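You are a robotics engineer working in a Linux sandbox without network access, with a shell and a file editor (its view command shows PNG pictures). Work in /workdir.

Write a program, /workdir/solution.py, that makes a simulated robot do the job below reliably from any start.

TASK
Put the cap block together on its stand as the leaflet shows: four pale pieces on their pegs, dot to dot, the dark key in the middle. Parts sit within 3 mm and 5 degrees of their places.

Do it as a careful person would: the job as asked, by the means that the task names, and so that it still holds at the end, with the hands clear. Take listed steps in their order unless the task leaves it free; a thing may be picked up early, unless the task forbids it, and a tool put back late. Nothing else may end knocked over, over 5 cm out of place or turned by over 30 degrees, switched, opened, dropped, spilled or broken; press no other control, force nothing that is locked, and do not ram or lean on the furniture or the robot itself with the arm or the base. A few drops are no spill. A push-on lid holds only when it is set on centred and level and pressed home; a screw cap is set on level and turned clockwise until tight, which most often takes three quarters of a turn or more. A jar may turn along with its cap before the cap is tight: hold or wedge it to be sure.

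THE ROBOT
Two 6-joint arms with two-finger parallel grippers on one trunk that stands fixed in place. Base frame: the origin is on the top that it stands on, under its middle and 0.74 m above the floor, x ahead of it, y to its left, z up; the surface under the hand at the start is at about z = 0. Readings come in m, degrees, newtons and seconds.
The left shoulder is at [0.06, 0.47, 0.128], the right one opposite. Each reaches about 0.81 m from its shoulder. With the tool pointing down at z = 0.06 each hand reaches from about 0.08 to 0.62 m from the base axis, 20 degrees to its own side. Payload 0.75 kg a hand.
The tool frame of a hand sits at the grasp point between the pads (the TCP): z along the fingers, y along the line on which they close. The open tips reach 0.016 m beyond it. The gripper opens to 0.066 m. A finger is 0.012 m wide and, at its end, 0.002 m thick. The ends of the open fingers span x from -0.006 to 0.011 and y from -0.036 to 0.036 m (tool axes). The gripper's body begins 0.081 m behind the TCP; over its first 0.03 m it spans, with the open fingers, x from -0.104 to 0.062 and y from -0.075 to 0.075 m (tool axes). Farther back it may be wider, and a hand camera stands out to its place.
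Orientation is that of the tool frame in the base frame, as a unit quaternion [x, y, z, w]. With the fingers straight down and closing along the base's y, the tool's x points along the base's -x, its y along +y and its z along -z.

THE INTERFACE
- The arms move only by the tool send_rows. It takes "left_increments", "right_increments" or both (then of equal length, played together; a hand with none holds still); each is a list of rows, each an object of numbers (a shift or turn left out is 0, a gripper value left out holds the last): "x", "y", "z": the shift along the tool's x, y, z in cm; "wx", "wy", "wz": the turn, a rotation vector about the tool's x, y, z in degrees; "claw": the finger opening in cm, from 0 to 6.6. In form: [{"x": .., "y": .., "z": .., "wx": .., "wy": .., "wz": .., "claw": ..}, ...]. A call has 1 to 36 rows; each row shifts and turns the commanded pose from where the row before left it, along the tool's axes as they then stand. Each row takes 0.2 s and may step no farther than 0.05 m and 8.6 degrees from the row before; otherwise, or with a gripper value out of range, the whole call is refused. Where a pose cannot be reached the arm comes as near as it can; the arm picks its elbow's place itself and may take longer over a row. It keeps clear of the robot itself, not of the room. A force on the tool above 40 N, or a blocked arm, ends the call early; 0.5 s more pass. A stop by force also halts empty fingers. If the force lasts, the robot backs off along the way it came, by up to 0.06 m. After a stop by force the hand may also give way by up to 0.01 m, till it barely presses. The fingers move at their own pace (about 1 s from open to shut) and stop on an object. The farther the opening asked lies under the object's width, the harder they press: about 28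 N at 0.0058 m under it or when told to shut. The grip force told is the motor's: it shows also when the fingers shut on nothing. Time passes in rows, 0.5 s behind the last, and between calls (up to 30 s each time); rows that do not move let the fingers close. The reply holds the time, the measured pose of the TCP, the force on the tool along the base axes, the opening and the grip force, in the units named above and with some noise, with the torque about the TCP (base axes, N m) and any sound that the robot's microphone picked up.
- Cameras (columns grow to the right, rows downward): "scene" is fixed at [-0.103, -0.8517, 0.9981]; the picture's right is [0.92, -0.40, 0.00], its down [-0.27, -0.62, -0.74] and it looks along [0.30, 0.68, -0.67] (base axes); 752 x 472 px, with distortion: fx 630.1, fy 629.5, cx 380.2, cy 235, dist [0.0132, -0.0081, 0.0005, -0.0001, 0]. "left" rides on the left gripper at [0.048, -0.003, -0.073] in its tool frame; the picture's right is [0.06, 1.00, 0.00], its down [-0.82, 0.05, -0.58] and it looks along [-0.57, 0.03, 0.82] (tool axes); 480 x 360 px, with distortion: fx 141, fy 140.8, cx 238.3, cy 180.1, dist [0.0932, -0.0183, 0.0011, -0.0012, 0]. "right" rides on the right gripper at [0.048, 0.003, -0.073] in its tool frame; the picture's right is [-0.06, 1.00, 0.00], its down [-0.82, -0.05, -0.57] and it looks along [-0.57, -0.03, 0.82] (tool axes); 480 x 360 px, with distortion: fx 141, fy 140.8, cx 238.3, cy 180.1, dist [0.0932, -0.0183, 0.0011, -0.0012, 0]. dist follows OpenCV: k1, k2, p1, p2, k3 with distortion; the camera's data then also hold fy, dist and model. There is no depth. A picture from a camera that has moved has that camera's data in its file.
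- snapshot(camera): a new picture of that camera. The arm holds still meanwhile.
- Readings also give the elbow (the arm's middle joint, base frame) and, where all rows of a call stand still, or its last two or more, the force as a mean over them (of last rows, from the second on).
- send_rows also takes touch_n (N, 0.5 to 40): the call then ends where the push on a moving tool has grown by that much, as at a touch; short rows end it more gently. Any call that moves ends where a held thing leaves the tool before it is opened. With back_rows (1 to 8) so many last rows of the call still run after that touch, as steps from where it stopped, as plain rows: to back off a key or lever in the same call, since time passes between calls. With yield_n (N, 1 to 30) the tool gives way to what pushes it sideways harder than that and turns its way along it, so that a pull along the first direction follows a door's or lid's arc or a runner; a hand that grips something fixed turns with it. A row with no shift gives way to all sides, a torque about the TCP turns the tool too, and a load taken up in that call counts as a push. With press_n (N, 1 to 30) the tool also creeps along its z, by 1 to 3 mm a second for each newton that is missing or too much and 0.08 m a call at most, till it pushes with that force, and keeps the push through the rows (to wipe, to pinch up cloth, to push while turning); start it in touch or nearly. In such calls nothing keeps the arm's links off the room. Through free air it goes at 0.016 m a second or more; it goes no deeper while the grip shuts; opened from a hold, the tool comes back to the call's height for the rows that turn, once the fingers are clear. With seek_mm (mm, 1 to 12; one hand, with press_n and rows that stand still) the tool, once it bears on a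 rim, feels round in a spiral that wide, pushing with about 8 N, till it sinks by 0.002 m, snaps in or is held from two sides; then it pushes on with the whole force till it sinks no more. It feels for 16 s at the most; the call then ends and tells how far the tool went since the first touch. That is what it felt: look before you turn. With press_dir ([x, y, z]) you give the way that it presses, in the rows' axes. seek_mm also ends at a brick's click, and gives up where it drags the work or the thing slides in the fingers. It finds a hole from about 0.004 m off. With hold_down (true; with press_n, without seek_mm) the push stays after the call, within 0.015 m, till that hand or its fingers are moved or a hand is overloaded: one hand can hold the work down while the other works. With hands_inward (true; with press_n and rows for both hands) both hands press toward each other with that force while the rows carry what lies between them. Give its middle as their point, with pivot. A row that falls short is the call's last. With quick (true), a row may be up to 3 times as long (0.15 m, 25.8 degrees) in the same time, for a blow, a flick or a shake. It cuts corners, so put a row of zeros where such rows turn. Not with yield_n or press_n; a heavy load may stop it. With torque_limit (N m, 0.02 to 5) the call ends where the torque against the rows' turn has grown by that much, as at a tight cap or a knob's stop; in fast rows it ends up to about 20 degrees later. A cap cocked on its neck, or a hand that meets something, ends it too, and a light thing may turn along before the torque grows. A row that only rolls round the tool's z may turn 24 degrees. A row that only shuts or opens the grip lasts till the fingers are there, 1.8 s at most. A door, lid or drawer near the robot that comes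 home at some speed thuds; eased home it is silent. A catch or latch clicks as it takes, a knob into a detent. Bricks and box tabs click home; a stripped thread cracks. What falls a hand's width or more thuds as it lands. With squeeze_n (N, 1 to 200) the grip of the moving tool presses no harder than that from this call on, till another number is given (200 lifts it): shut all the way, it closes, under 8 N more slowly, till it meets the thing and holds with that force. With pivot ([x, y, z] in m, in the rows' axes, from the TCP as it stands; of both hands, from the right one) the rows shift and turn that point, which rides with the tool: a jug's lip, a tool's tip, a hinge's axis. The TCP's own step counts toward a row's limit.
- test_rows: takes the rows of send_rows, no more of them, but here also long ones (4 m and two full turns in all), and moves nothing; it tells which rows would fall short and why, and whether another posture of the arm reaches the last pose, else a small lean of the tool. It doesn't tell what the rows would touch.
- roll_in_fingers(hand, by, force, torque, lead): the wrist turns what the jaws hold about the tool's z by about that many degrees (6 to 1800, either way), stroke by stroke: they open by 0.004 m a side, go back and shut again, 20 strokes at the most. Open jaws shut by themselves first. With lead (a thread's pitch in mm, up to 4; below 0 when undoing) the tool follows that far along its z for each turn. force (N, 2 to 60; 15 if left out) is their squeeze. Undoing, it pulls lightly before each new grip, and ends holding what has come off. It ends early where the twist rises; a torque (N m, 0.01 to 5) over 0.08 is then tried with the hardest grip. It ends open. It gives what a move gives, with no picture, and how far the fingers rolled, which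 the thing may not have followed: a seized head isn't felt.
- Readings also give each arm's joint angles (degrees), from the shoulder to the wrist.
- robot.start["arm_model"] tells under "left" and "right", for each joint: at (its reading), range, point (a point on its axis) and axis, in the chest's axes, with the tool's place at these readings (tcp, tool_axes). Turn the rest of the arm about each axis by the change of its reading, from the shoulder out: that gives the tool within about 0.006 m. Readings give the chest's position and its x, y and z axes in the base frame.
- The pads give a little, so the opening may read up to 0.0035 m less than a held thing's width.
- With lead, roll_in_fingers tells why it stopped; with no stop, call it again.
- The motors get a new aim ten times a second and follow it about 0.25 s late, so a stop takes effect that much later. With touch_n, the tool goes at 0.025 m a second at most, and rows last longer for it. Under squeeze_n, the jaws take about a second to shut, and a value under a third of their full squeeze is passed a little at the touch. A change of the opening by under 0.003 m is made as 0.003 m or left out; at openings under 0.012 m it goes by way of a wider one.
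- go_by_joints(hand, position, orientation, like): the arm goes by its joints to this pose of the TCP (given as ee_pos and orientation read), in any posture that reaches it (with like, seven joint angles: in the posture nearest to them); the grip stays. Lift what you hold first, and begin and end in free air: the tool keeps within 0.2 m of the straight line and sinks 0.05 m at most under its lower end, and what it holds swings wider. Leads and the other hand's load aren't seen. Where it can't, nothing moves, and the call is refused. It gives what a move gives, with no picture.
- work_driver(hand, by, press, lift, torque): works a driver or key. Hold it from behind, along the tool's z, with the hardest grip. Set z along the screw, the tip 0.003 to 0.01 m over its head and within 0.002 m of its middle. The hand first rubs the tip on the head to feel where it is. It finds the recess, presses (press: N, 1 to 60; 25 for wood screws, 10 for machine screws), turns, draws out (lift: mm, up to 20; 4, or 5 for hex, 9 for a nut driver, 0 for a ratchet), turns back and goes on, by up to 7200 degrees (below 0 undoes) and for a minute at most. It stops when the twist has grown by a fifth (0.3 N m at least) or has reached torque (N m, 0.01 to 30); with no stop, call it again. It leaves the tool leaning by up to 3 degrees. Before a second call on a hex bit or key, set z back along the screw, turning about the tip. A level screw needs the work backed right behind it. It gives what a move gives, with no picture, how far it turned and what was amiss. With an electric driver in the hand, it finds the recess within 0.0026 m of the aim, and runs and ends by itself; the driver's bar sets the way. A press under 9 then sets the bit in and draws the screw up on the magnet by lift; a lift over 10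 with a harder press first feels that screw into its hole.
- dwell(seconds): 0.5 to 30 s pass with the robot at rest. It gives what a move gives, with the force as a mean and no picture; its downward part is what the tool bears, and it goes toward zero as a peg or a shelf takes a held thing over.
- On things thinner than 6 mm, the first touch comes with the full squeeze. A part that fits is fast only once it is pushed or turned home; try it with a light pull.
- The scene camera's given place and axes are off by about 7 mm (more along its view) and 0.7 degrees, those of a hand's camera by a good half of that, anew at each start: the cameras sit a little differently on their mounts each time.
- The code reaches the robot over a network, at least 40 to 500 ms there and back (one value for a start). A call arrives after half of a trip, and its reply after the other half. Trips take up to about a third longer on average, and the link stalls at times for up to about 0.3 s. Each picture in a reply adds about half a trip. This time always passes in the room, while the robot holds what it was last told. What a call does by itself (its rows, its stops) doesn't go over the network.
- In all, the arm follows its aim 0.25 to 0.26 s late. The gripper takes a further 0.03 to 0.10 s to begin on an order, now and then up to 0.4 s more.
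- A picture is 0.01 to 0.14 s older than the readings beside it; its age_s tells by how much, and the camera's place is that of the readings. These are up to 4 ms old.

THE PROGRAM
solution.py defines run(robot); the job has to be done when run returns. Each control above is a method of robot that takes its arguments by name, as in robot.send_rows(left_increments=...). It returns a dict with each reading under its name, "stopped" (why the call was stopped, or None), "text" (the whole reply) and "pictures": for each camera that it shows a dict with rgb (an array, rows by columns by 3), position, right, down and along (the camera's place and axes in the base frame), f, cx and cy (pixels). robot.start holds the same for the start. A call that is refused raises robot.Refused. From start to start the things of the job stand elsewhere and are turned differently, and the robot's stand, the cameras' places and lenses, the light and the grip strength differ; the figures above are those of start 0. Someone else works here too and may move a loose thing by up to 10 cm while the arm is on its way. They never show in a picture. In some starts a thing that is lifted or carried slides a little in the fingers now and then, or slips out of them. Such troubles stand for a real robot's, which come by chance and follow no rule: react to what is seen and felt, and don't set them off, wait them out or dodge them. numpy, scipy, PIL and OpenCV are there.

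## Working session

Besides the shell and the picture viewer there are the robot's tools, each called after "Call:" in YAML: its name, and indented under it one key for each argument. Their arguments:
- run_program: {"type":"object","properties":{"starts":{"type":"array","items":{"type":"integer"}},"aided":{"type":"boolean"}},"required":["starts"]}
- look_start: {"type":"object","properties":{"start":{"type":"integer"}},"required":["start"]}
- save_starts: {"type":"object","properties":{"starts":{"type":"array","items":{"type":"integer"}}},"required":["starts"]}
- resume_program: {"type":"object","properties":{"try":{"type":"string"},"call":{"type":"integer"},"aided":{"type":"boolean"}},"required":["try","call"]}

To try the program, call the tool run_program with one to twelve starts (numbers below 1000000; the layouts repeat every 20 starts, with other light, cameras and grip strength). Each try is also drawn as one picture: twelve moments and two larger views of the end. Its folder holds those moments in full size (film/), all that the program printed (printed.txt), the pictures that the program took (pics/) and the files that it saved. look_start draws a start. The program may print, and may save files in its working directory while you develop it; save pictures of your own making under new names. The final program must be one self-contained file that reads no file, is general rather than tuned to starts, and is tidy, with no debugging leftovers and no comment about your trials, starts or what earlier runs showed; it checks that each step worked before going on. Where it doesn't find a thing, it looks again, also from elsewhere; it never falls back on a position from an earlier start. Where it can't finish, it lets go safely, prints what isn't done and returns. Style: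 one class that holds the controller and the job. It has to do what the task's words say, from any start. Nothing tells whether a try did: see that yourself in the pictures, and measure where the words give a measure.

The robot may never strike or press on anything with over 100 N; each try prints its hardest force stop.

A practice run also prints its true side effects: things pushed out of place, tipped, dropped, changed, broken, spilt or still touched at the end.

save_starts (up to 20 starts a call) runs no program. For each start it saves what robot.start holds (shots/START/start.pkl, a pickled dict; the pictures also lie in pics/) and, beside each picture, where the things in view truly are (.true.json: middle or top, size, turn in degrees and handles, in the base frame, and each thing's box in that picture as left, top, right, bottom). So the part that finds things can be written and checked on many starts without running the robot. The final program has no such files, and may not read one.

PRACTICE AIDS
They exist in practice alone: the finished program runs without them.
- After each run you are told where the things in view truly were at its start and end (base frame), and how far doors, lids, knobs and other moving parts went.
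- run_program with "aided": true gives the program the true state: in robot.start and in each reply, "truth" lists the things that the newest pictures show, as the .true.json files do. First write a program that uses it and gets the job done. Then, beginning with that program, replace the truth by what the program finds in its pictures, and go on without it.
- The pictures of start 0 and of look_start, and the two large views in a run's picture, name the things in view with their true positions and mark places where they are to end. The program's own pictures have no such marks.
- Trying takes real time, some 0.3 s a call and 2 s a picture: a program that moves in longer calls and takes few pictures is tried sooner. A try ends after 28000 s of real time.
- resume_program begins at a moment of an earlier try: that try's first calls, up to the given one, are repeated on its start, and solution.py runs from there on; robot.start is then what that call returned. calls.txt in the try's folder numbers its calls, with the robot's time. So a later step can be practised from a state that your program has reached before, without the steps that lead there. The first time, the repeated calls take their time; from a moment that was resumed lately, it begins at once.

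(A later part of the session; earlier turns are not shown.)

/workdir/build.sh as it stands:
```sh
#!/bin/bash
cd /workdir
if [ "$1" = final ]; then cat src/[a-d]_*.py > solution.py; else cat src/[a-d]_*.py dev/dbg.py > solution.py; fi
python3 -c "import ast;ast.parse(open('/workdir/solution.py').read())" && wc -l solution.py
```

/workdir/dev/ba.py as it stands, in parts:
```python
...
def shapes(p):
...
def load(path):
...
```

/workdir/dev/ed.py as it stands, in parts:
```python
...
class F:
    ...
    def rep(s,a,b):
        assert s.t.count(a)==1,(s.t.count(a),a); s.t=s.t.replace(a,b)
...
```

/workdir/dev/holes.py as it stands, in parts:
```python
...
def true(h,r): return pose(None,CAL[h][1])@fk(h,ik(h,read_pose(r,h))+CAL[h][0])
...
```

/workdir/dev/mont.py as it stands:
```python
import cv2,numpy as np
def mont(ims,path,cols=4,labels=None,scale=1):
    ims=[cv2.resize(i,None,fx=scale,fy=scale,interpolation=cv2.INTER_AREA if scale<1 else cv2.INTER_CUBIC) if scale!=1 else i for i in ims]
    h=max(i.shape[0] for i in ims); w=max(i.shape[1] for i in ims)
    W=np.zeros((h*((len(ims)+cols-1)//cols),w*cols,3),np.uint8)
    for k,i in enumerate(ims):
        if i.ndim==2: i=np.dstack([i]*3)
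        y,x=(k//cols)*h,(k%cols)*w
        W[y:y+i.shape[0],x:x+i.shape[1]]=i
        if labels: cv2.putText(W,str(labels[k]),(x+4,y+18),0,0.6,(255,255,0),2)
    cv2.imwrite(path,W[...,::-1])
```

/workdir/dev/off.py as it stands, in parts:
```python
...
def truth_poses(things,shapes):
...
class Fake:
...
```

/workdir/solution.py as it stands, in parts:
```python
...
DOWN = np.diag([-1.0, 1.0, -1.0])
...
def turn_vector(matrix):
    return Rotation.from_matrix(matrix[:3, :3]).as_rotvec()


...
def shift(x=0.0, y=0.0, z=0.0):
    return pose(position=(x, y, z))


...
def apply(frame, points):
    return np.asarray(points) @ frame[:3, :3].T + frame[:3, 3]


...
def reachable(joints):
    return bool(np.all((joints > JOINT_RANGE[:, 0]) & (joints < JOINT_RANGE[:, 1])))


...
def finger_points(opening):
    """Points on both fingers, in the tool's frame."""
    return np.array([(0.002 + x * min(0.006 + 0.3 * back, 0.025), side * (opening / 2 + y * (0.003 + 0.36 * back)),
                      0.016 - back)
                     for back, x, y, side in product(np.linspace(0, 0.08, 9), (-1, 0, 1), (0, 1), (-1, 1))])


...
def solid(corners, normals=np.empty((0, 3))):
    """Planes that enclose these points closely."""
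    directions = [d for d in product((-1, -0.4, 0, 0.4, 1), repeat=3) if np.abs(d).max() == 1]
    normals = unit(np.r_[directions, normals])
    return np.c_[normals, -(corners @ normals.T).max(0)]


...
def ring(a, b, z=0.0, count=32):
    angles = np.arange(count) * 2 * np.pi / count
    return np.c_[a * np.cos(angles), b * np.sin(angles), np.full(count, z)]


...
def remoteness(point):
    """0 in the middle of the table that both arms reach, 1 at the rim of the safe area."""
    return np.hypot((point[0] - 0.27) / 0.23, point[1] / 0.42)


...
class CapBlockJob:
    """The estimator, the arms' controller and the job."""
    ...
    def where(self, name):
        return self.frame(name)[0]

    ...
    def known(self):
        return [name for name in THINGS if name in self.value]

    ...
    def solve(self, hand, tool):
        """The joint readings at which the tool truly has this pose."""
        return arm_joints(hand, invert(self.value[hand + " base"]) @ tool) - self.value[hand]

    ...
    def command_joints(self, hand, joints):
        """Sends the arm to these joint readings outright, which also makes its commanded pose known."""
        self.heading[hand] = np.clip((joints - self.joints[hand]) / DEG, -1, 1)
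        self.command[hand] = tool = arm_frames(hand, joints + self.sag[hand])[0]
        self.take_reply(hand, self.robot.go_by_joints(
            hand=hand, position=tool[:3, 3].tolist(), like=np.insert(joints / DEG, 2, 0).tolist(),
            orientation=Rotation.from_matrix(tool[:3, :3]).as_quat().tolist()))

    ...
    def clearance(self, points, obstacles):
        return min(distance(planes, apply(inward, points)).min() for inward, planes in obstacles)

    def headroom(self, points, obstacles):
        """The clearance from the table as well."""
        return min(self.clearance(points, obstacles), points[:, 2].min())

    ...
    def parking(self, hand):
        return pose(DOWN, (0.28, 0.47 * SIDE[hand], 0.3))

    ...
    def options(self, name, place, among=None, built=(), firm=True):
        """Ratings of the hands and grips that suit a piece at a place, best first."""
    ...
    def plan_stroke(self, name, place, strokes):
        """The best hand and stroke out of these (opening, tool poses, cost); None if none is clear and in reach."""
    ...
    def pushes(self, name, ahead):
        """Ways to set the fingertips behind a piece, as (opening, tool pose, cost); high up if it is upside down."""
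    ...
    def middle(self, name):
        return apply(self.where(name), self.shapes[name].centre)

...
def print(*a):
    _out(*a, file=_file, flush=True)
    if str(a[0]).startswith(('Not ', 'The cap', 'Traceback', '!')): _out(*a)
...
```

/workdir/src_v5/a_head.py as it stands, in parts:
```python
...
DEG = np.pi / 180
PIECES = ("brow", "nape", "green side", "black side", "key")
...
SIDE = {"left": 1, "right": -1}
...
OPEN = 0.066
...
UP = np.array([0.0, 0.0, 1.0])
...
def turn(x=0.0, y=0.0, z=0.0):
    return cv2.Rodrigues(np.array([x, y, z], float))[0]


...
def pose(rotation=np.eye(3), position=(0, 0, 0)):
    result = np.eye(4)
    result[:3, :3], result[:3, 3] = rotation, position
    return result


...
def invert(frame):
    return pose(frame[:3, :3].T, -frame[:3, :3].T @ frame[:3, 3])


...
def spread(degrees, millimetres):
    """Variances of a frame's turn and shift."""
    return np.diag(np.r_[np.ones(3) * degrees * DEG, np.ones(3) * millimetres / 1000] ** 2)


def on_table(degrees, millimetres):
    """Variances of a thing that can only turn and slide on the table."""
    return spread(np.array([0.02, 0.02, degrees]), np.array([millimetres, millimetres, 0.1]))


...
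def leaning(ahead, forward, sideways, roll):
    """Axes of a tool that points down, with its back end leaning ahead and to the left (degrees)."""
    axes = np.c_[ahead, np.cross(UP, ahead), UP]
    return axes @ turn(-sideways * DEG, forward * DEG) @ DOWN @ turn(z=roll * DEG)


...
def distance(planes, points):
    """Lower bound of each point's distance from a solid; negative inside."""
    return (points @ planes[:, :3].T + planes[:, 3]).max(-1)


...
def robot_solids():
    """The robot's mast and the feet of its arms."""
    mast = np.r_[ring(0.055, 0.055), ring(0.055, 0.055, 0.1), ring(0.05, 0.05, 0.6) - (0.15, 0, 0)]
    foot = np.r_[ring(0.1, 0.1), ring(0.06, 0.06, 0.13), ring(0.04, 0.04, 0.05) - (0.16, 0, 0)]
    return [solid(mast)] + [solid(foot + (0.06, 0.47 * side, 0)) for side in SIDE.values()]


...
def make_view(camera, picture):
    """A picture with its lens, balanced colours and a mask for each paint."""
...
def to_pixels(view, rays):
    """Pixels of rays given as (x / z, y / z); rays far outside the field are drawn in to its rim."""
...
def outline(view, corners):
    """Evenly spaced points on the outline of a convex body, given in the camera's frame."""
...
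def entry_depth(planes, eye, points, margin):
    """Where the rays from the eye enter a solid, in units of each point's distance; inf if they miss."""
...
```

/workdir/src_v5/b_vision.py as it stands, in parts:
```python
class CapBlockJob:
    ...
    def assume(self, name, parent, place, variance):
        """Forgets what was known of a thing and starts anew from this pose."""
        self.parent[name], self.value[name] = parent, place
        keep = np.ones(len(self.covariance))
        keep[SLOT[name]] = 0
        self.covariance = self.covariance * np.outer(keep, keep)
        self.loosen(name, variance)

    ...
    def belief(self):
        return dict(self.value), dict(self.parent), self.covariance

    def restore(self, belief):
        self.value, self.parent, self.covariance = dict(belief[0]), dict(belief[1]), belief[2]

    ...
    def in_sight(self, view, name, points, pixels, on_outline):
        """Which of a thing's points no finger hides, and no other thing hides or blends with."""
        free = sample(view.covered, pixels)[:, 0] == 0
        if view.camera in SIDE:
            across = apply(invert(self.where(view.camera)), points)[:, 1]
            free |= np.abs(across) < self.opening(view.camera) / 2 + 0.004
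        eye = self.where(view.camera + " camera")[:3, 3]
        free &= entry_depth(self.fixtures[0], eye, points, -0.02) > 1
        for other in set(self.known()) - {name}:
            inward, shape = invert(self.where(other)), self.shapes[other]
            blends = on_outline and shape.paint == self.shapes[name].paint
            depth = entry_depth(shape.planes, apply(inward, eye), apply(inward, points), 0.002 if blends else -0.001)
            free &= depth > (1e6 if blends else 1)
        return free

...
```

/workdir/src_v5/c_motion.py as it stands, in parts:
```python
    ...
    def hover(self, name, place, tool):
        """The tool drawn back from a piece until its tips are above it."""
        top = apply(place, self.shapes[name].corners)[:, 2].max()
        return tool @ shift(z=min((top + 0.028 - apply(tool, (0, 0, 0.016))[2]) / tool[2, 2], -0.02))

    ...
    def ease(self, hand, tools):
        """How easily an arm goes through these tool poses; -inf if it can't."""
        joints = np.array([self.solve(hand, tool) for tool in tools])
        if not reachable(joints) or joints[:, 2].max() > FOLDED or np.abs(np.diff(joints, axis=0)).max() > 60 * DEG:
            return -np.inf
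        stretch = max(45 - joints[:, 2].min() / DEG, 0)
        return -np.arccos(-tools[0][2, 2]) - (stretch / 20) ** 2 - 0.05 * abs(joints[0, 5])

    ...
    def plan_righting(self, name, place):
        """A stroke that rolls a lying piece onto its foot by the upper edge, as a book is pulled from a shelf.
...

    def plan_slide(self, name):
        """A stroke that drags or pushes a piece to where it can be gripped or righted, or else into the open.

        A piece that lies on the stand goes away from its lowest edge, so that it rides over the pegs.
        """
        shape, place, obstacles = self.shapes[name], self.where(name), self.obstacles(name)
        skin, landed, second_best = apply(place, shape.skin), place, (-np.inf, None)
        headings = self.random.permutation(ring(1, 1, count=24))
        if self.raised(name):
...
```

```bash
cd /workdir/dev; cp final_v5.py ../solution.py; export OMP_NUM_THREADS=1; grep -v "drive\|route" ../runs/061_start930199/dbg.txt | cut -c1-200 | tail -42
cat > t32.py <<'E'
from off import *
def last(run):
    L=[e for e in pickle.load(open(glob.glob('/workdir/runs/'+run+'*')[0]+'/log.pkl','rb')) if e['kind']=='view' and 'state' in e]
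    return L[-1]
def job_from(e):
    job=CapBlockJob(Fake(pickle.load(open('/workdir/shots/0/start.pkl','rb'))))
    job.__dict__.update(e['state']); job.reply=e['reply']; return job
def plan_view(job,extra=(),k=1400):
    im=np.full((760,1000,3),255,np.uint8)
    px=lambda p:np.int32(np.c_[500-p[:,1]*k,620-p[:,0]*k])
    for r in (0.055,): cv2.polylines(im,[px(ring(r,r))],True,(0,0,0))
    for n in job.known():
        P=apply(job.where(n),job.shapes[n].corners); cv2.polylines(im,[cv2.convexHull(px(P))],True,(200,0,0) if n!='stand' else (90,90,90))
    for P,c in extra:
        for p in px(P): cv2.circle(im,tuple(p),2,c,-1)
    return im
if __name__=='__main__':
    ims=[]
    for run,name in (('061_start930199','green side'),('054_start112','key')):
        self=job=job_from(last(run)); job.doubted=set()
        shape, place, obstacles = self.shapes[name], self.where(name), self.obstacles(name)
        skin=apply(place,shape.skin); print(name,job.middle(name),place[2,:3],'room',job.clearance(skin,obstacles),'remote',remoteness(job.middle(name)),'pinches',len(job.options(name,place,firm=False)))
        for ahead in ring(1,1,count=24):
            steps=np.linspace(0,0.1,8); rooms=[self.clearance(skin + ahead * step, obstacles) for step in steps]
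            if min(rooms)<-0.015: continue
            P=list(self.pushes(name, ahead))
            stroke = self.plan_stroke(name, place, ((opening, [shift(*ahead * step) @ tool for step in steps[:4]], cost) for opening, tool, cost in P))
            print(ahead.round(2),(np.array(rooms)*1000).round(), bool(stroke), round(max(job.headroom(apply(t,np.r_[finger_points(o),job.body]),obstacles) for o,t,c in P),3), round(remoteness(job.middle(name)+0.1*ahead),2))
        ims.append(plan_view(job))
    cv2.imwrite('../v/a.png',np.concatenate(ims,1)[...,::-1])
E
python3 t32.py
```

```text
NUDGE green side [82.95 76.55 22.73] [ 0.25 -0.95 -0.18]
PLANPUSH green side None
FIND green side
  refit brow stand 26 36
  refit nape stand 22 24
  refit key True 52 69
  found green side [84.93 73.22 22.36] [-87.    59.03 -53.47] up [ 0.05 -0.98 -0.17] None free
  keyev 100.1 -86
 #40 see left {'st': '45/64', 'br': '28/37', 'na': '19/24', 'ke': '51/69'} ['br', 'gr', 'ke', 'na', 'st']  
  refit brow stand 29 39
  refit nape stand 16 20
  refit key True 34 48
  keyev 111.8 -86
 #42 see left {'st': '46/67', 'br': '29/39', 'na': '15/20', 'gr': '103/103', 'ke': '34/48'} ['br', 'gr', 'ke', 'na', 'st']  
 #44 see left {'st': '19/24', 'br': '59/67', 'gr': '126/126'} ['br', 'gr', 'st']  
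PLAN green side  [83.67 76.53 22.67] None
NUDGE green side [83.67 76.53 22.67] [ 0.25 -0.95 -0.18]
PLANPUSH green side None
FIND green side
  refit brow stand 25 36
  refit nape stand 18 24
  refit key True 54 69
  found green side [85.6  74.08 22.63] [-88.52  58.02 -54.61] up [ 0.08 -0.98 -0.17] None free
  keyev 112.7 -85
 #46 see left {'st': '39/64', 'br': '30/37', 'na': '20/24', 'ke': '49/67'} ['br', 'gr', 'ke', 'na', 'st']  
  refit brow stand 26 39
  refit nape stand 14 20
  refit key True 33 43
  keyev 132.9 -87
 #48 see left {'st': '46/66', 'br': '26/39', 'na': '14/20', 'gr': '104/104', 'ke': '26/49'} ['br', 'gr', 'ke', 'na', 'st']  
 #50 see left {'st': '20/23', 'br': '60/65', 'gr': '126/127'} ['br', 'gr', 'st']  
PLAN green side  [84.44 76.68 22.56] None
NUDGE green side [84.44 76.68 22.56] [ 0.25 -0.95 -0.18]
PLANPUSH green side None
Not done: there is no way to take hold of the green side.
Not in the block: green side, black side, key.
END brow blk [-0.44 -0.25  0.01] [ 0.07 -0.1   0.25]
END nape blk [-0.6  -0.07 -0.09] [0.03 0.15 0.12]
END green side blk [-191.76   -9.69  -19.63] [-95.17  51.22 -61.03]
END black side blk [113.27 425.63 -50.04] [  0.    -0.01 -81.06]
END key blk [100.32  88.98 -50.28] [ -0.02  -0.01 -87.01]
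END stand [236.05  21.01  50.07] [0.   0.   0.08] cpu 31 calls 52
green side [0.0844 0.0767 0.0226] [ 0.2468 -0.9515 -0.1835] room 0.002496453424598602 remote 0.8271998901900722 pinches 0
[0.71 0.71 0.  ] [  2.  -2.  -6. -11. -11. -11. -10. -10.] False -0.051 0.61
[0.5  0.87 0.  ] [ 2.  1.  1. -1.  2.  3.  6.  9.] False -0.046 0.71
[0.26 0.97 0.  ] [ 2.  4.  5.  9. 14. 18. 25. 31.] False -0.019 0.81
[0. 1. 0.] [ 2.  6. 10. 17. 24. 32. 41. 51.] False 0.003 0.91
[-0.26  0.97  0.  ] [ 2.  8. 13. 14. 21. 29. 36. 44.] False 0.005 1.01
[-0.5   0.87  0.  ] [ 2.  4.  5.  4.  8. 12. 17. 26.] False -0.003 1.1
[-0.71  0.71  0.  ] [ 2.  0. -2. -7. -7. -7. -2.  5.] False -0.029 1.17
key [ 0.1041 -0.0118  0.0218] [-0.9671 -0.0793 -0.2416] room 0.0018730861007923982 remote 0.7220285937365895 pinches 0
[0. 1. 0.] [2. 3. 3. 4. 4. 4. 4. 7.] False 0.01 0.75
[-0.26  0.97  0.  ] [ 2.  6. 11. 11.  8.  6.  8. 11.] False 0.01 0.86
[-0.5   0.87  0.  ] [  2.  10.   8.   1.  -5. -12. -15. -14.] True 0.008 0.96
[-0.5  -0.87  0.  ] [ 2.  9. 10.  3. -2. -4. -1.  4.] False -0.005 0.97
[-0.26 -0.97  0.  ] [ 2.  6. 11. 14. 13. 14. 19. 26.] False 0.004 0.87
[-0. -1.  0.] [ 2.  2.  4. 10. 15. 21. 31. 41.] False -0.004 0.77
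[ 0.26 -0.97  0.  ] [ 2. -2. -3. -1.  0.  6. 13. 20.] False -0.002 0.66
[ 0.5  -0.87  0.  ] [  2.  -5. -10. -12. -14. -11.  -7.  -2.] False 0.001 0.56
```

View /workdir/v/a.png

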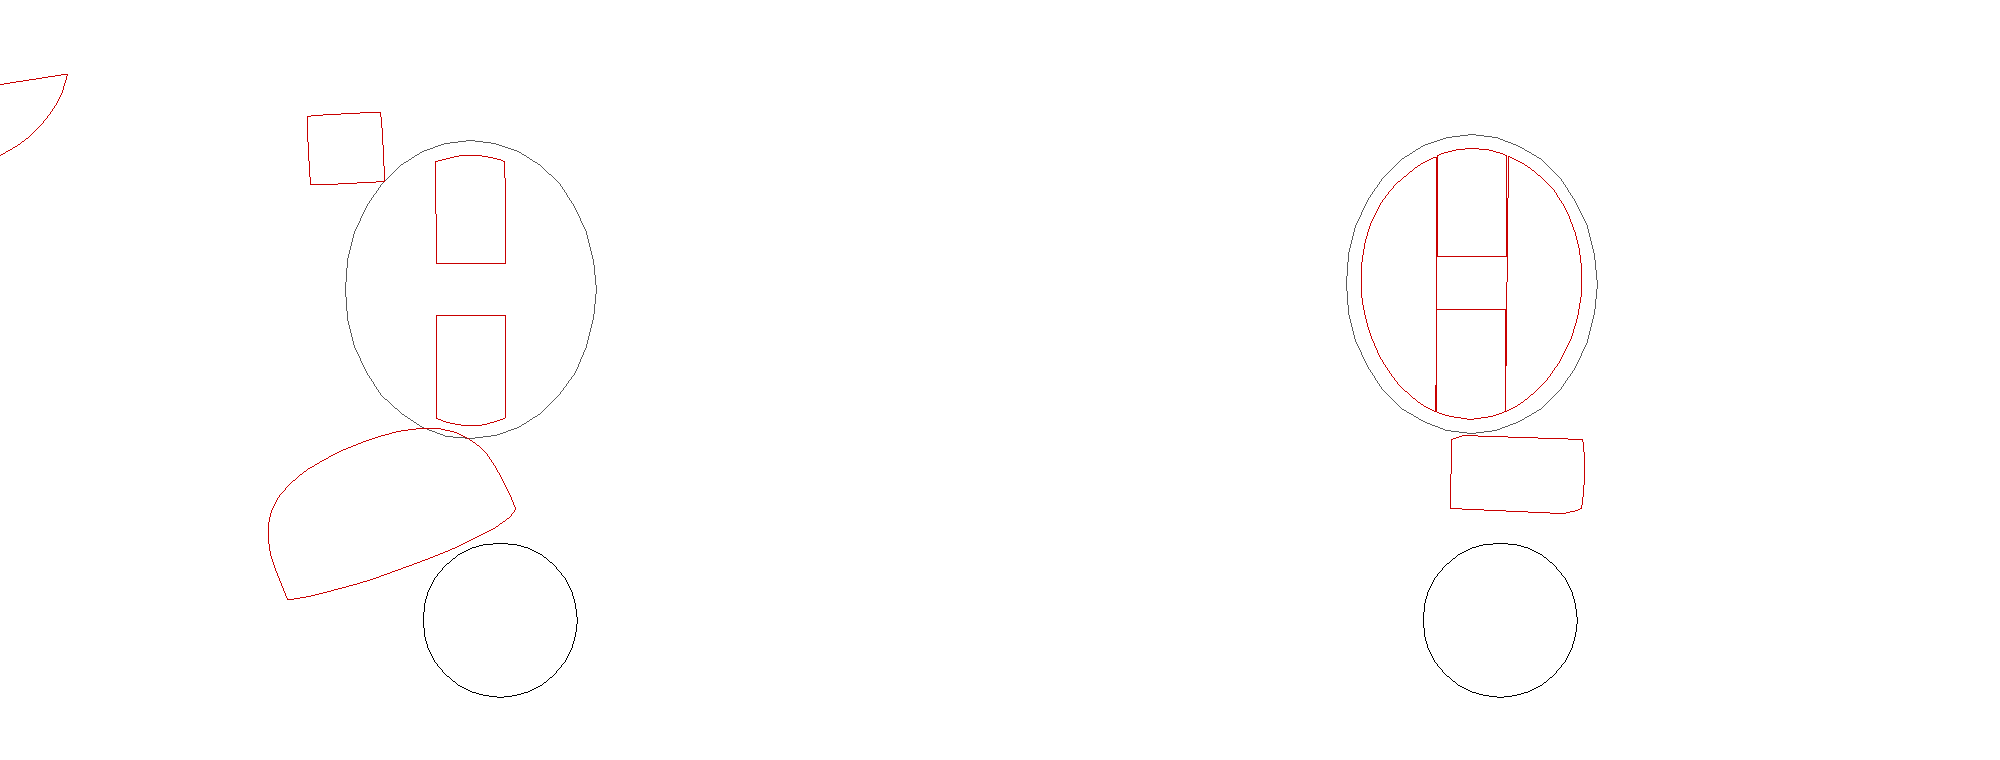

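```bash
cd /workdir/dev; export OMP_NUM_THREADS=1; cat > t33.py <<'E'
from t32 import *
for run,name,heads in (('061_start930199','green side',(75,90,105)),('054_start112','key',(90,105,-90,-105))):
    self=job=job_from(last(run)); job.doubted=set()
    shape, place, obstacles = self.shapes[name], self.where(name), self.obstacles(name)
    for h in heads:
        ahead=np.array([np.cos(h*DEG),np.sin(h*DEG),0]); out=[]
        for opening,height,lean,side,roll in product((0.024,0),(0.01,0.028),(-60,-40,-20,-5,15,35),(0,20,-20),range(-180,180,45)):
            tool = pose(leaning(ahead, lean,side, roll), (*self.middle(name)[:2], height)) @ shift(z=-0.016)
            points = apply(tool, finger_points(opening)) - np.arange(0, 0.2, 0.004)[:, None, None] * ahead
            clear = distance(shape.planes, apply(invert(place), points)).min(1) > 0.008
            tool=shift(*-0.004 * clear.argmax() * ahead) @ tool
            pts=np.r_[finger_points(opening),self.body]
            for hand in SIDE:
                poses=[self.hover(name,place,tool)]; L=0
                if self.headroom(apply(poses[0],pts),obstacles)<0.003: continue
                for s in np.arange(0,0.15,0.01):
                    t=shift(*ahead*s)@tool
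                    if self.headroom(apply(t,pts),obstacles)<0.003 or self.ease(hand,poses+[t])==-np.inf: break
                    poses.append(t); L=s
                if L>=0.04: out.append((round(L,2),hand[0],opening,height,lean,side,roll))
        out.sort(reverse=True)
        print(name,h,len(out),Counter(o[3] for o in out),Counter(o[4] for o in out),Counter(o[6] for o in out)); print('   ',[tuple(map(lambda v: v if isinstance(v,str) else float(v),o)) for o in out[:8]])
E
time python3 t33.py
```

```text
green side 75 0 Counter() Counter() Counter()
    []
green side 90 1 Counter({0.028: 1}) Counter({-40: 1}) Counter({90: 1})
    [(0.04, 'r', 0.024, 0.028, -40.0, -20.0, 90.0)]
green side 105 0 Counter() Counter() Counter()
    []
key 90 32 Counter({0.028: 21, 0.01: 11}) Counter({-40: 23, -20: 9}) Counter({90: 7, 135: 7, -180: 6, -135: 3, -90: 3, 0: 3, -45: 2, 45: 1})
    [(0.06, 'r', 0.024, 0.028, -40.0, -20.0, 90.0), (0.05, 'r', 0.024, 0.028, -20.0, 0.0, 90.0), (0.05, 'r', 0.024, 0.028, -40.0, -20.0, 135.0), (0.05, 'r', 0.024, 0.028, -40.0, -20.0, -45.0), (0.05, 'r', 0.024, 0.028, -40.0, -20.0, -135.0), (0.05, 'r', 0.024, 0.028, -40.0, -20.0, -180.0), (0.05, 'r', 0.024, 0.01, -20.0, 0.0, 135.0), (0.05, 'r', 0.024, 0.01, -20.0, 0.0, 90.0)]
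key 105 52 Counter({0.028: 43, 0.01: 9}) Counter({-40: 23, -60: 14, -20: 12, -5: 3}) Counter({90: 10, 0: 10, 45: 7, 135: 7, -180: 6, -135: 5, -90: 4, -45: 3})
    [(0.09, 'r', 0.0, 0.028, -60.0, 0.0, 45.0), (0.08, 'r', 0.024, 0.028, -40.0, 0.0, 45.0), (0.08, 'r', 0.024, 0.028, -60.0, 0.0, 135.0), (0.08, 'r', 0.024, 0.028, -60.0, 0.0, 90.0), (0.08, 'r', 0.024, 0.028, -60.0, 0.0, 45.0), (0.08, 'r', 0.024, 0.028, -60.0, 0.0, -90.0), (0.08, 'r', 0.0, 0.028, -40.0, 0.0, 45.0), (0.08, 'r', 0.0, 0.028, -60.0, 0.0, -135.0)]
key -90 0 Counter() Counter() Counter()
    []
key -105 0 Counter() Counter() Counter()
    []
real	0m18.689s
user	0m14.373s
sys	0m4.310s
```

```bash
cd /workdir/dev; export OMP_NUM_THREADS=1; cat > t34.py <<'E'
from t32 import *
ims=[]
for run in ('061_start930199','054_start112','054_start104','054_start106'):
    e=last(run); job=job_from(e)
    f=sorted(glob.glob('/workdir/runs/'+run+'/pics/*_scene.png'))[-1]
    p=json.load(open(f[:-3]+'json')); p['rgb']=cv2.imread(f)[...,::-1].copy(); view=make_view('scene',p)
    I=invert(job.where('scene camera')); im=cv2.resize(np.uint8(np.clip(255*(view.rgb/255)**0.6,0,255)),None,fx=2,fy=2,interpolation=cv2.INTER_CUBIC)
    def draw(P,c):
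        l=outline(view,apply(I,P)); cv2.polylines(im,[np.int32((l.pixels+.5)*2*16)],True,c,1,cv2.LINE_AA,4)
    draw(np.r_[ring(0.055, 0.055), ring(0.055, 0.055, 0.1), ring(0.05, 0.05, 0.6) - (0.15, 0, 0)],(255,0,255))
    draw(np.r_[ring(0.045, 0.045), ring(0.045, 0.045, 0.04)],(0,255,0))
    draw(np.r_[ring(0.025, 0.025,0.08), ring(0.025, 0.025, 0.6) - (0.15, 0, 0)],(255,255,0))
    c=apply(I,np.array([[0,0,0.2]])); u,v=(to_pixels(view,c[:,:2]/c[:,2:])[0]*2).astype(int)
    ims.append(np.pad(im,((400,400),(400,400),(0,0)))[v:v+800,u+160:u+640])
cv2.imwrite('../v/a.png',np.concatenate(ims,1)[...,::-1])
E
python3 t34.py
```

```text
(no output)
```

View /workdir/v/a.png

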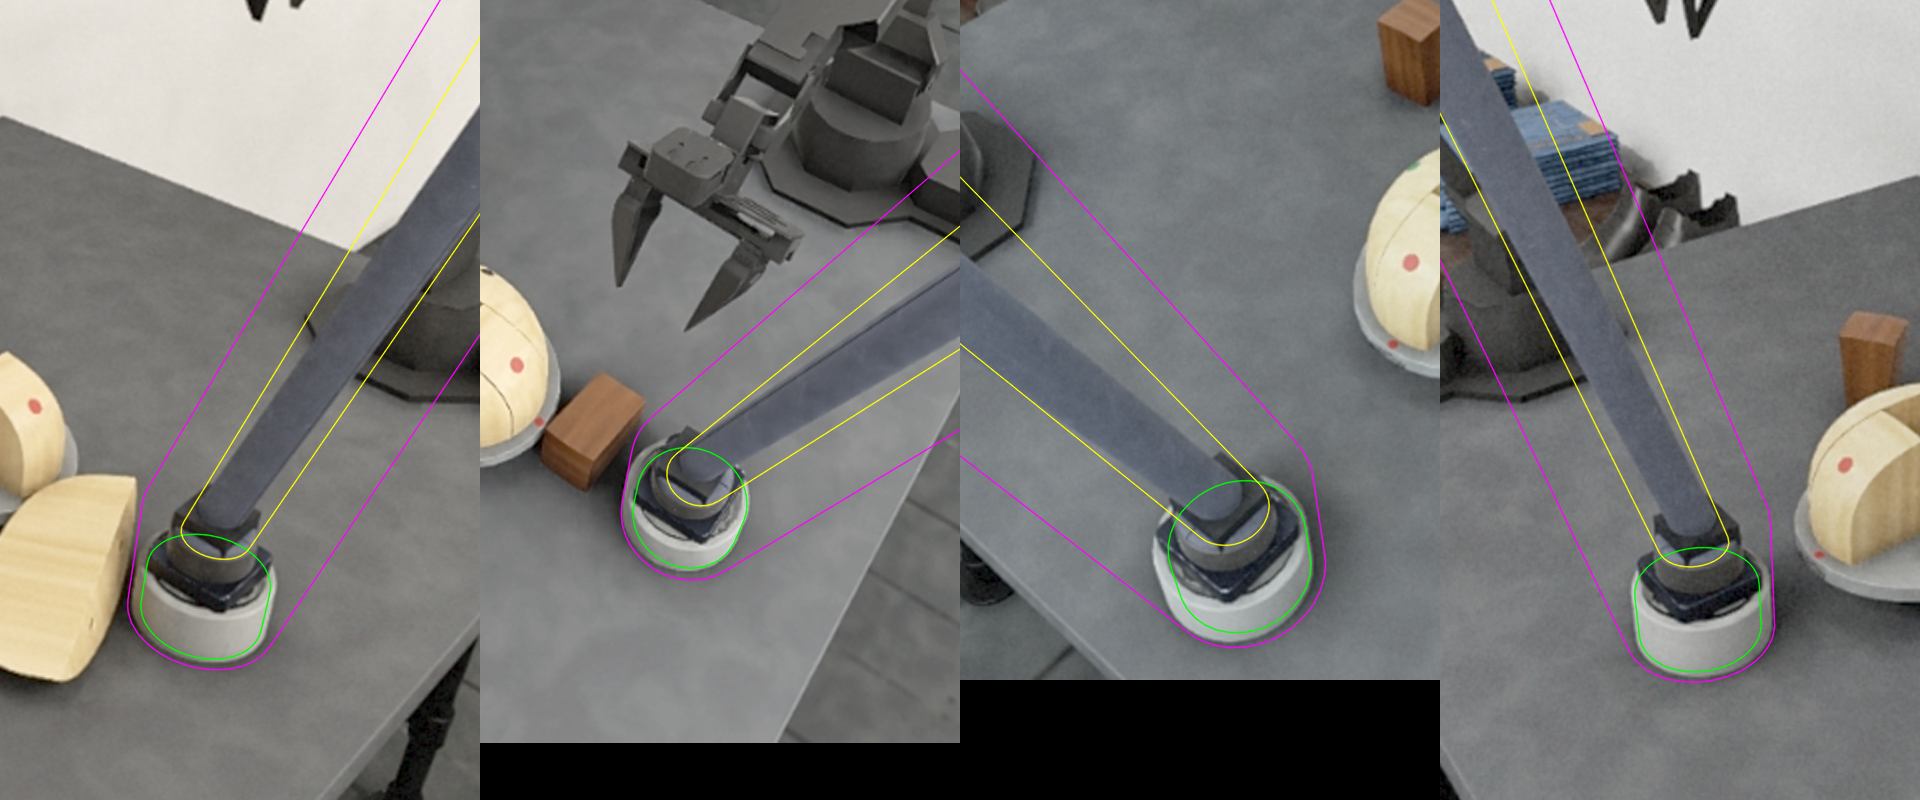

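```bash
cd /workdir; ./build.sh; cat >> solution.py <<'E'
def _test(job):
    hand = 'right'
    job.command_joints('left', job.solve('left', job.parking('left')))
    job.command_joints(hand, job.solve(hand, pose(DOWN, (0.2, -0.1, 0.25))))
    base = solid(np.r_[ring(0.051, 0.051), ring(0.051, 0.051, 0.055), ring(0.03, 0.03, 0.1)])
    pole = solid(np.r_[ring(0.02, 0.02, 0.08), ring(0.02, 0.02, 0.6) - (0.16, 0, 0)], [(1, 0, 0.3)])
    pts = np.r_[finger_points(0.024), job.body]
    first = True
    for lean, roll, z in product((0, -40), (0, 90, 180, -90), (0.03, 0.12)):
        axes = leaning(np.array([0, 1., 0]), lean, 0, roll)
        start = pose(axes, (0.2, 0.0 if lean == 0 else 0.06, z + 0.016))
        if not reachable(job.solve(hand, start)): print('! unreachable', lean, roll, z); continue
        here = job.command[hand]
        step = invert(here) @ start
        rows = [dict(zip(('x', 'y', 'z', 'wx', 'wy', 'wz'), np.r_[100 * step[:3, 3], turn_vector(step) / DEG].tolist()))]
        d = 100 * np.array([-0.006, 0, 0]) @ axes
        rows += [dict(zip('xyz', d.tolist()))] * 33
        r = job.robot.test_rows(right_increments=rows)
        print('!', lean, roll, z, r['text'][:420].replace('\n', ' | '))
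        print('!    ', [(i + 1, round(1000 * distance(base, apply(shift(-0.006 * i) @ start, pts)).min()), round(1000 * distance(pole, apply(shift(-0.006 * i) @ start, pts)).min())) for i in range(8, 32, 3)])
E
```

```text
1676 solution.py
```

Call:
run_program:
  starts: [0]
  aided: true

```text
start 0: the program ran to its end; ended at 11 s after 18 calls; force stops 0; side effects: none; picture: runs/062_start0/film.png
truly, at the start (base frame, m): brow piece middle [0.185, 0.204, 0.044], turned -63.0 degrees; nape piece middle [0.223, -0.235, 0.043], turned -3.0 degrees; side piece middle [0.442, 0.098, 0.043], turned 10.0 degrees; side piece middle [0.379, 0.379, 0.043], turned -37.0 degrees; block key middle [0.496, 0.238, 0.044], turned 10.0 degrees; cap block leaflet middle [0.65, -0.102, 0.133], turned -90.0 degrees
truly, at the end (base frame, m): brow piece middle [0.185, 0.204, 0.044], turned -63.0 degrees; nape piece middle [0.223, -0.235, 0.043], turned -3.0 degrees; side piece middle [0.442, 0.098, 0.043], turned 10.0 degrees; side piece middle [0.379, 0.379, 0.043], turned -37.0 degrees; block key middle [0.496, 0.238, 0.044], turned 10.0 degrees
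27, -32, -18), (30, -31, -19)]
! -40 0 0.12 right hand would fall short: row 24, 25, 26, 27, 28, 29, 30, 31, 32, 33, 34 (row 24: the arm would meet the robot's body; short by 0.003 m and 0.0 degrees; no clear posture reaches the last pose from here)
!     [(9, 92, 83), (12, 84, 65), (15, 72, 48), (18, 60, 31), (21, 49, 14), (24, 42, -4), (27, 36, -12), (30, 34, -18)]
! -40 90 0.03 right hand would fall short: row 22, 23, 24, 25, 26, 27, 28, 29, 30, 31, 32, 33, 34 (row 22: the arm would meet the robot's body; short by 0.005 m and 0.0 degrees; no clear posture reaches the last pose from here)
!     [(9, 46, 68), (12, 29, 50), (15, 13, 33), (18, -4, 15), (21, -13, -2), (24, -13, -9), (27, -30, -14), (30, -43, -15)]
! -40 90 0.12 right hand would fall short: row 27, 28, 29, 30, 31, 32, 33, 34 (row 27: the arm would meet the robot's body; short by 0.004 m and 0.0 degrees; no clear posture reaches the last pose from here)
!     [(9, 95, 93), (12, 86, 76), (15, 73, 58), (18, 61, 41), (21, 48, 24), (24, 38, 7), (27, 31, -11), (30, 27, -19)]
! -40 180 0.03 right hand would fall short: row 17, 18, 19, 20, 21, 22, 23, 24, 25, 26, 27, 28, 29, 30, 31, 32, 33, 34 (row 17: the arm would meet the robot's body; short by 0.003 m and 0.0 degrees; no clear posture reaches the last pose from here)
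!     [(9, 36, 57), (12, 20, 39), (15, 4, 22), (18, -9, 5), (21, -9, -7), (24, -20, -12), (27, -29, -18), (30, -27, -19)]
! -40 180 0.12 right hand would fall short: row 24, 25, 26, 27, 28, 29, 30, 31, 32, 33, 34 (row 24: joint 6 at its end (1 is at the shoulder); short by 0.008 m and 1.0 degrees; no clear posture reaches the last pose from here)
!     [(9, 92, 83), (12, 85, 65), (15, 74, 48), (18, 63, 31), (21, 52, 14), (24, 46, -4), (27, 40, -12), (30, 38, -18)]
! -40 -90 0.03 right hand would fall short: row 16, 17, 18, 19, 20, 21, 22, 23, 24, 25, 26, 27, 28, 29, 30, 31, 32, 33, 34 (row 16: the arm would meet the robot's body; short by 0.009 m and 0.0 degrees; no clear posture reaches the last pose from here)
!     [(9, 19, 32), (12, 7, 16), (15, 4, 2), (18, 4, -15), (21, 4, -10), (24, -10, -16), (27, -26, -13), (30, -43, -13)]
! -40 -90 0.12 right hand would fall short: row 21, 22, 23, 24, 25, 26, 27, 28, 29, 30, 31, 32, 33, 34 (row 21: the arm would meet the robot's body; short by 0.007 m and 0.0 degrees; no clear posture reaches the last pose from here)
!     [(9, 94, 58), (12, 91, 41), (15, 76, 23), (18, 64, 6), (21, 51, -6), (24, 40, -17), (27, 33, -16), (30, 27, -16)]
cpu 0
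```

```bash
cd /workdir/dev; cp final_v5.py ../solution.py; ls ../shots | head -30 | tr '\n' ' '; ls ../shots/0 ../shots/0/pics; python3 -c "
import json;print(json.dumps(json.load(open('/workdir/shots/0/pics/000_scene.true.json')))[:900])"; cat t20.py | head -50; grep -l "plan_slide" t*.py
```

```text
0 1 10 11 12 13 14 15 16 17 18 19 2 3 4 5 6 7 8 9 ../shots/0:
pics
start.pkl

../shots/0/pics:
000_left.json
000_left.png
000_left.true.json
000_right.json
000_right.png
000_right.true.json
000_scene.json
000_scene.png
000_scene.true.json
{"time_s": 0.0, "things": [{"name": "brow piece", "centre": [0.185, 0.204, 0.044], "size": [0.049, 0.079, 0.087], "yaw": -63.0, "tilt": 0, "foot_top_z": [0.0, 0.087], "box": [292, 200, 330, 251]}, {"name": "nape piece", "centre": [0.223, -0.235, 0.043], "size": [0.049, 0.078, 0.086], "yaw": -3.0, "tilt": 0, "foot_top_z": [0.0, 0.086], "box": [392, 347, 426, 398]}, {"name": "side piece", "centre": [0.442, 0.098, 0.043], "size": [0.054, 0.183, 0.087], "yaw": 10.0, "tilt": 0, "foot_top_z": [0.0, 0.087], "box": [411, 198, 464, 257]}, {"name": "side piece", "centre": [0.379, 0.379, 0.043], "size": [0.054, 0.183, 0.087], "yaw": -37.0, "tilt": 0, "foot_top_z": [0.0, 0.087], "box": [340, 142, 371, 198]}, {"name": "block key", "centre": [0.496, 0.238, 0.044], "size": [0.049, 0.052, 0.088], "yaw": 10.0, "tilt": 0, "foot_top_z": [0.0, 0.088], "box": [414, 164, 440, 203]}, {"name": "cap block leafle
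from off import *
for p in sorted(glob.glob('../runs/009*')+glob.glob('../runs/010*')+glob.glob('../runs/012*')):
    R=list(load_run(p).values()); S=[]; t=time.time()
    for e in R[:12]:
        job=job_at(e); v=job.take_view(e['camera']); S.append((v,dict(job.joints)))
    job=job_at(R[12],True); out=[]
    for v,j in S: job.joints=j; out.append((v,job.where(v.camera+' camera')))
    s=int(p.split('start')[1]); tr=[t for t in json.load(open(f'../shots/{s%20}/pics/000_scene.true.json'))['things'] if 'leaflet' in t['name']][0]
    T=pose(turn(z=(tr['yaw']+90)*DEG),tr['centre'][:2]+[0])@shift(-0.0965)
    f=lambda L:((invert(T)@L)[:2,3].round(3),round(turn_vector(invert(T)@L)[2]/DEG))
    t=time.time(); print(s,T[:2,3].round(2),f(find_leaflet(out[:1])),f(find_leaflet(out)),round(time.time()-t,1))
t22.py
t23.py
t24.py
t29.py
topple.py
```

```bash
cd /workdir/dev; export OMP_NUM_THREADS=1; cat > bench.py <<'E'
# offline: how often is a fallen piece near the stand beyond help?  usage: bench.py TAG FIRST LAST
from t32 import *
STANDS=[(335,20),(335,20),(185,70),(335,20),(285,20),(285,-80),(185,-30),(235,20),(285,-80),(335,-30),(285,20),(285,-30),(235,20),(335,70),(335,20),(335,-80),(235,-80),(285,-80),(235,-30),(235,20)]
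JOB=CapBlockJob(Fake(pickle.load(open('/workdir/shots/0/start.pkl','rb')))); B0=JOB.belief()
def case(i):
    rng=np.random.default_rng(i); s=i%20; job=JOB; job.restore(B0); job.random=np.random.default_rng(0)
    things=json.load(open(f'../shots/{s}/pics/000_scene.true.json'))['things']
    P=truth_poses(things,job.shapes); tr=[t for t in things if 'leaflet' in t['name']]
    job.leaflet=pose(turn(z=(tr[0]['yaw']+90)*DEG),tr[0]['centre'][:2]+[0])@shift(-0.0965) if tr else None
    st=np.array(STANDS[s])/1000; job.assume('stand',None,shift(*st,0.05),on_table(1,1))
    k=rng.choice(5,p=(.12,.12,.26,.26,.24)); name=PIECES[k]
    for j,n in enumerate(PIECES):
        if j<k: job.assume(n,'stand',pose(),spread(1,1))
        elif n in P: job.assume(n,None,P[n],on_table(1,1))
    sh=job.shapes[name]; job.value[name]=pose()
    while True:
        a=rng.uniform(0,2*np.pi); r=rng.uniform(0.1,0.21)
        place=pose(turn(z=rng.uniform(0,7)),(*(st+r*np.array([np.cos(a),np.sin(a)])),0))@sh.fallen[rng.integers(len(sh.fallen))]
        obs=job.obstacles(name); obs=[o for o in obs if not any(o[1] is f for f in job.fixtures)]+[(pose(),solid(np.r_[ring(.053,.053),ring(.053,.053,.1)]))]
        if 0.001<job.clearance(apply(place,sh.skin),obs)<0.035: break
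    job.assume(name,None,place,on_table(1,1)); return job,name
def solve(job,name):
    steps=[]
    for _ in range(5):
        place=job.where(name)
        if job.options(name,place): return steps+['grip']
        if job.plan_righting(name,place): return steps+['right']
        plan=job.plan_slide(name)
        if not plan: return steps+['STUCK']
        d=(place@plan.tools[-1]-place@plan.tools[0])[:3,3]; L=np.linalg.norm(d)
        kind='pinch' if plan.opening==OPEN else 'push'
        job.value[name]=shift(*d*(1 if kind=='pinch' else (L-0.009)/L))@place; steps.append(kind)
    return steps+['LOOP']
if __name__=='__main__':
    out={}
    idx=range(int(sys.argv[2]),int(sys.argv[3])) if len(sys.argv)==4 else [int(a) for a in sys.argv[2].split(',')]
    for i in idx:
        job,name=case(i); m=job.middle(name); rel=m-job.middle('stand'); up=job.where(name)[2,:3]; t=time.process_time(); r=solve(job,name); out[i]=r
        print(i,name,(m[:2]*1000).round(),(rel[:2]*1000).round(),up.round(1),' '.join(r),round(time.process_time()-t),flush=True)
E
(timeout 560 python3 bench.py A 0 150 > bA0.txt 2>&1 &) ; timeout 560 python3 bench.py A 150 300 > bA1.txt 2>&1; sleep 5; cat bA?.txt | wc -l; cat bA?.txt | grep "STUCK\|LOOP\|Error"
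```

```text
192
4 key [111.  29.] [-174.    9.] [-1.   0.   0.1] STUCK 4
5 key [485. -17.] [200.  63.] [-0.  0. -1.] push push push push push LOOP 49
18 green side [121.  83.] [-114.  113.] [0. 1. 0.] STUCK 3
21 key [255. 145.] [-80. 125.] [-0.  0. -1.] push push push push push LOOP 54
24 green side [150. 112.] [-135.   92.] [0. 1. 0.] STUCK 4
26 green side [180. 121.] [ -5. 151.] [ 0.  -1.  -0.2] STUCK 2
32 nape [108. -42.] [-127.  -62.] [ 1.   0.  -0.1] STUCK 3
36 nape [ 76. -91.] [-159.  -11.] [ 1.   0.  -0.1] STUCK 2
37 black side [117.  44.] [-168.  124.] [ 0. -1.  0.] push push push push push LOOP 17
41 key [243. 147.] [-92. 127.] [-0.  0. -1.] push push push push push LOOP 49
51 key [240.  90.] [-45. 120.] [-0.  0. -1.] push push push push push LOOP 53
53 brow [198. -29.] [-137.  -99.] [0. 1. 0.] STUCK 4
65 brow [ 430. -133.] [145. -53.] [ 0. -1.  0.] STUCK 2
67 green side [344. 132.] [109. 112.] [ 0.  -1.  -0.2] push push STUCK 2
82 key [261. -28.] [ 76. -98.] [-0.  0. -1.] push push push push push LOOP 51
89 black side [ 486. -138.] [ 151. -108.] [ 0.   1.  -0.2] push push push push push LOOP 6
93 key [190.  30.] [-145.  -40.] [-0.  0. -1.] push push push push push LOOP 50
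100 key [ 283. -115.] [ -52. -135.] [-0.  0. -1.] push push push push push LOOP 53
104 key [145.  34.] [-140.   14.] [-0.  0. -1.] push push push push push LOOP 44
159 key [111. -45.] [-124.  -65.] [-0.  0. -1.] STUCK 4
163 key [495.  48.] [160.  28.] [-1.   0.   0.1] push STUCK 4
174 key [483.  77.] [148.  57.] [-0.  0. -1.] push push push push push LOOP 45
179 key [426. -55.] [191. -75.] [-0.  0. -1.] push push push push push LOOP 52
181 key [208. -59.] [-127.  -79.] [-0.  0. -1.] push push push push push LOOP 55
185 nape [108. -62.] [-177.   18.] [ 1.   0.  -0.1] STUCK 2
192 black side [418.  51.] [183.  31.] [ 0.   1.  -0.2] STUCK 1
195 brow [496.  14.] [161.  94.] [ 0.9  0.  -0.4] push push push push push LOOP 6
197 key [ 128. -121.] [-157.  -41.] [-1.   0.   0.1] push push push push push LOOP 26
198 key [ 357. -118.] [122. -88.] [-0.  0. -1.] push push push push push LOOP 58
201 key [185. -15.] [-150.  -35.] [-0.  0. -1.] push push push push push LOOP 64
204 black side [100. 118.] [-185.   98.] [ 0.   1.  -0.2] push push push push push LOOP 18
206 key [ 25. 105.] [-160.  135.] [-0.  0. -1.] push push push push push LOOP 47
208 key [444. -63.] [159.  17.] [-0.  0. -1.] push push push push push LOOP 55
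```

```bash
cd /workdir/src; export OMP_NUM_THREADS=1; cat ../dev/ed.py; PYTHONPATH=../dev python3 - <<'E'
from ed import F
with F('a_head.py') as f:
    f.rep('''    """The robot's mast and the feet of its arms."""
    mast = np.r_[ring(0.055, 0.055), ring(0.055, 0.055, 0.1), ring(0.05, 0.05, 0.6) - (0.15, 0, 0)]
    foot = np.r_[ring(0.1, 0.1), ring(0.06, 0.06, 0.13), ring(0.04, 0.04, 0.05) - (0.16, 0, 0)]
    return [solid(mast)] + [solid(foot + (0.06, 0.47 * side, 0)) for side in SIDE.values()]
''','''    """The robot's mast, its socket and the feet of the arms."""
    mast = np.r_[ring(0.032, 0.032, 0.08), ring(0.032, 0.032, 0.6) - (0.155, 0, 0)]
    socket = np.r_[ring(0.055, 0.055), ring(0.055, 0.055, 0.06), ring(0.036, 0.036, 0.105)]
    foot = np.r_[ring(0.1, 0.1), ring(0.06, 0.06, 0.13), ring(0.04, 0.04, 0.05) - (0.16, 0, 0)]
    feet = [solid(foot + (0.06, 0.47 * side, 0)) for side in SIDE.values()]
    return [solid(mast, ring(1, 1, count=16) @ turn(y=17 * DEG)), solid(socket)] + feet
''')
with F('b_vision.py') as f:
    f.rep("entry_depth(self.fixtures[0], eye, points, -0.02)","entry_depth(self.fixtures[0], eye, points, 0)")
with F('c_motion.py') as f:
    f.rep('''    def plan_slide(self, name):''','''    def drags(self, name, ahead):
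        """Ways to set the shut fingertips on top of a lying piece, as (opening, tool pose, cost)."""
        planes, inward = self.shapes[name].planes, invert(self.where(name))
        for along in (-0.012, 0.008, 0.03, 0.05):
            inner = self.middle(name) + along * ahead
            depth = entry_depth(planes, apply(inward, inner + 0.1 * UP), apply(inward, inner[None]), -0.007)[0]
            for angles in product((0, 20, 40), (0, 20, -20), (0, 90, 180, -90)) if depth < 1.15 else ():
                tip = inner + 0.1 * (1 - depth) * UP + 0.013 * UP
                yield 0.0, pose(leaning(ahead, *angles), tip) @ shift(z=-0.016), 15 * along

    def plan_slide(self, name):''')
E
cd ../dev; cat > t35.py <<'E'
from t32 import *
for run,name,heads in (('061_start930199','green side',(75,90,105)),('054_start112','key',(90,105,-90,-105))):
    self=job=job_from(last(run)); job.doubted=set()
    shape, place, obstacles = self.shapes[name], self.where(name), self.obstacles(name)
    print(name,'slide',bool(job.plan_slide(name)))
    for h,L in product(heads,(0.04,0.1)):
        ahead=np.array([np.cos(h*DEG),np.sin(h*DEG),0]); steps=np.linspace(0,L,6)
        for way in (job.pushes,job.drags):
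            s=self.plan_stroke(name, place, ((o, [shift(*ahead * step) @ tool for step in steps], c) for o, tool, c in way(name,ahead)))
            print(name,h,L,way.__name__,s and (s.hand,apply(place@s.tools[0],(0,0,.016)).round(3),(place@s.tools[0])[:3,2].round(2)))
E
python3 t35.py
```

```text
import re
class F:
    def __init__(s,p): s.p='/workdir/src/'+p if not p.startswith('/') else p; s.t=open(s.p).read()
    def __enter__(s): return s
    def __exit__(s,*a):
        if a[0] is None: open(s.p,'w').write(s.t)
    def rep(s,a,b):
        assert s.t.count(a)==1,(s.t.count(a),a); s.t=s.t.replace(a,b)
    def fn(s,name,new):
        m=re.search(r'^( *)def '+name+r'\(',s.t,re.M); assert m,name
        ind=m.group(1); e=re.search(r'\n\n+(?= {0,%d}\S)'%len(ind),s.t[m.start():])
        end=m.start()+e.start() if e else len(s.t.rstrip('\n'))
        s.t=s.t[:m.start()]+new.strip('\n')+s.t[end:] if new else s.t[:m.start()]+s.t[end:].lstrip('\n')
green side slide False
green side 75 0.04 pushes None
green side 75 0.04 drags ('left', array([0.081, 0.065, 0.06 ]), array([ 0., -0., -1.]))
green side 75 0.1 pushes None
green side 75 0.1 drags ('left', array([0.081, 0.065, 0.06 ]), array([ 0., -0., -1.]))
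green side 90 0.04 pushes None
green side 90 0.04 drags ('left', array([0.084, 0.065, 0.06 ]), array([ 0., -0., -1.]))
green side 90 0.1 pushes None
green side 90 0.1 drags ('left', array([0.084, 0.065, 0.06 ]), array([ 0., -0., -1.]))
green side 105 0.04 pushes None
green side 105 0.04 drags ('left', array([0.088, 0.065, 0.06 ]), array([ 0., -0., -1.]))
green side 105 0.1 pushes None
green side 105 0.1 drags ('left', array([0.088, 0.065, 0.06 ]), array([ 0., -0., -1.]))
key slide True
key 90 0.04 pushes ('right', array([ 0.104, -0.072,  0.01 ]), array([ 0.  ,  0.34, -0.94]))
key 90 0.04 drags ('right', array([ 0.104, -0.024,  0.048]), array([ 0.,  0., -1.]))
key 90 0.1 pushes None
key 90 0.1 drags ('right', array([ 0.104, -0.024,  0.048]), array([ 0.,  0., -1.]))
key 105 0.04 pushes ('right', array([ 0.121, -0.074,  0.01 ]), array([ 0.24,  0.41, -0.88]))
key 105 0.04 drags ('right', array([ 0.107, -0.023,  0.048]), array([ 0.,  0., -1.]))
key 105 0.1 pushes None
key 105 0.1 drags ('right', array([ 0.107, -0.023,  0.048]), array([ 0.,  0., -1.]))
key -90 0.04 pushes None
key -90 0.04 drags ('right', array([0.104, 0.   , 0.052]), array([ 0.,  0., -1.]))
key -90 0.1 pushes None
key -90 0.1 drags ('right', array([0.104, 0.   , 0.052]), array([ 0.,  0., -1.]))
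key -105 0.04 pushes None
key -105 0.04 drags ('left', array([ 0.107, -0.   ,  0.052]), array([ 0.,  0., -1.]))
key -105 0.1 pushes None
key -105 0.1 drags ('right', array([ 0.107, -0.   ,  0.052]), array([ 0.,  0., -1.]))
```

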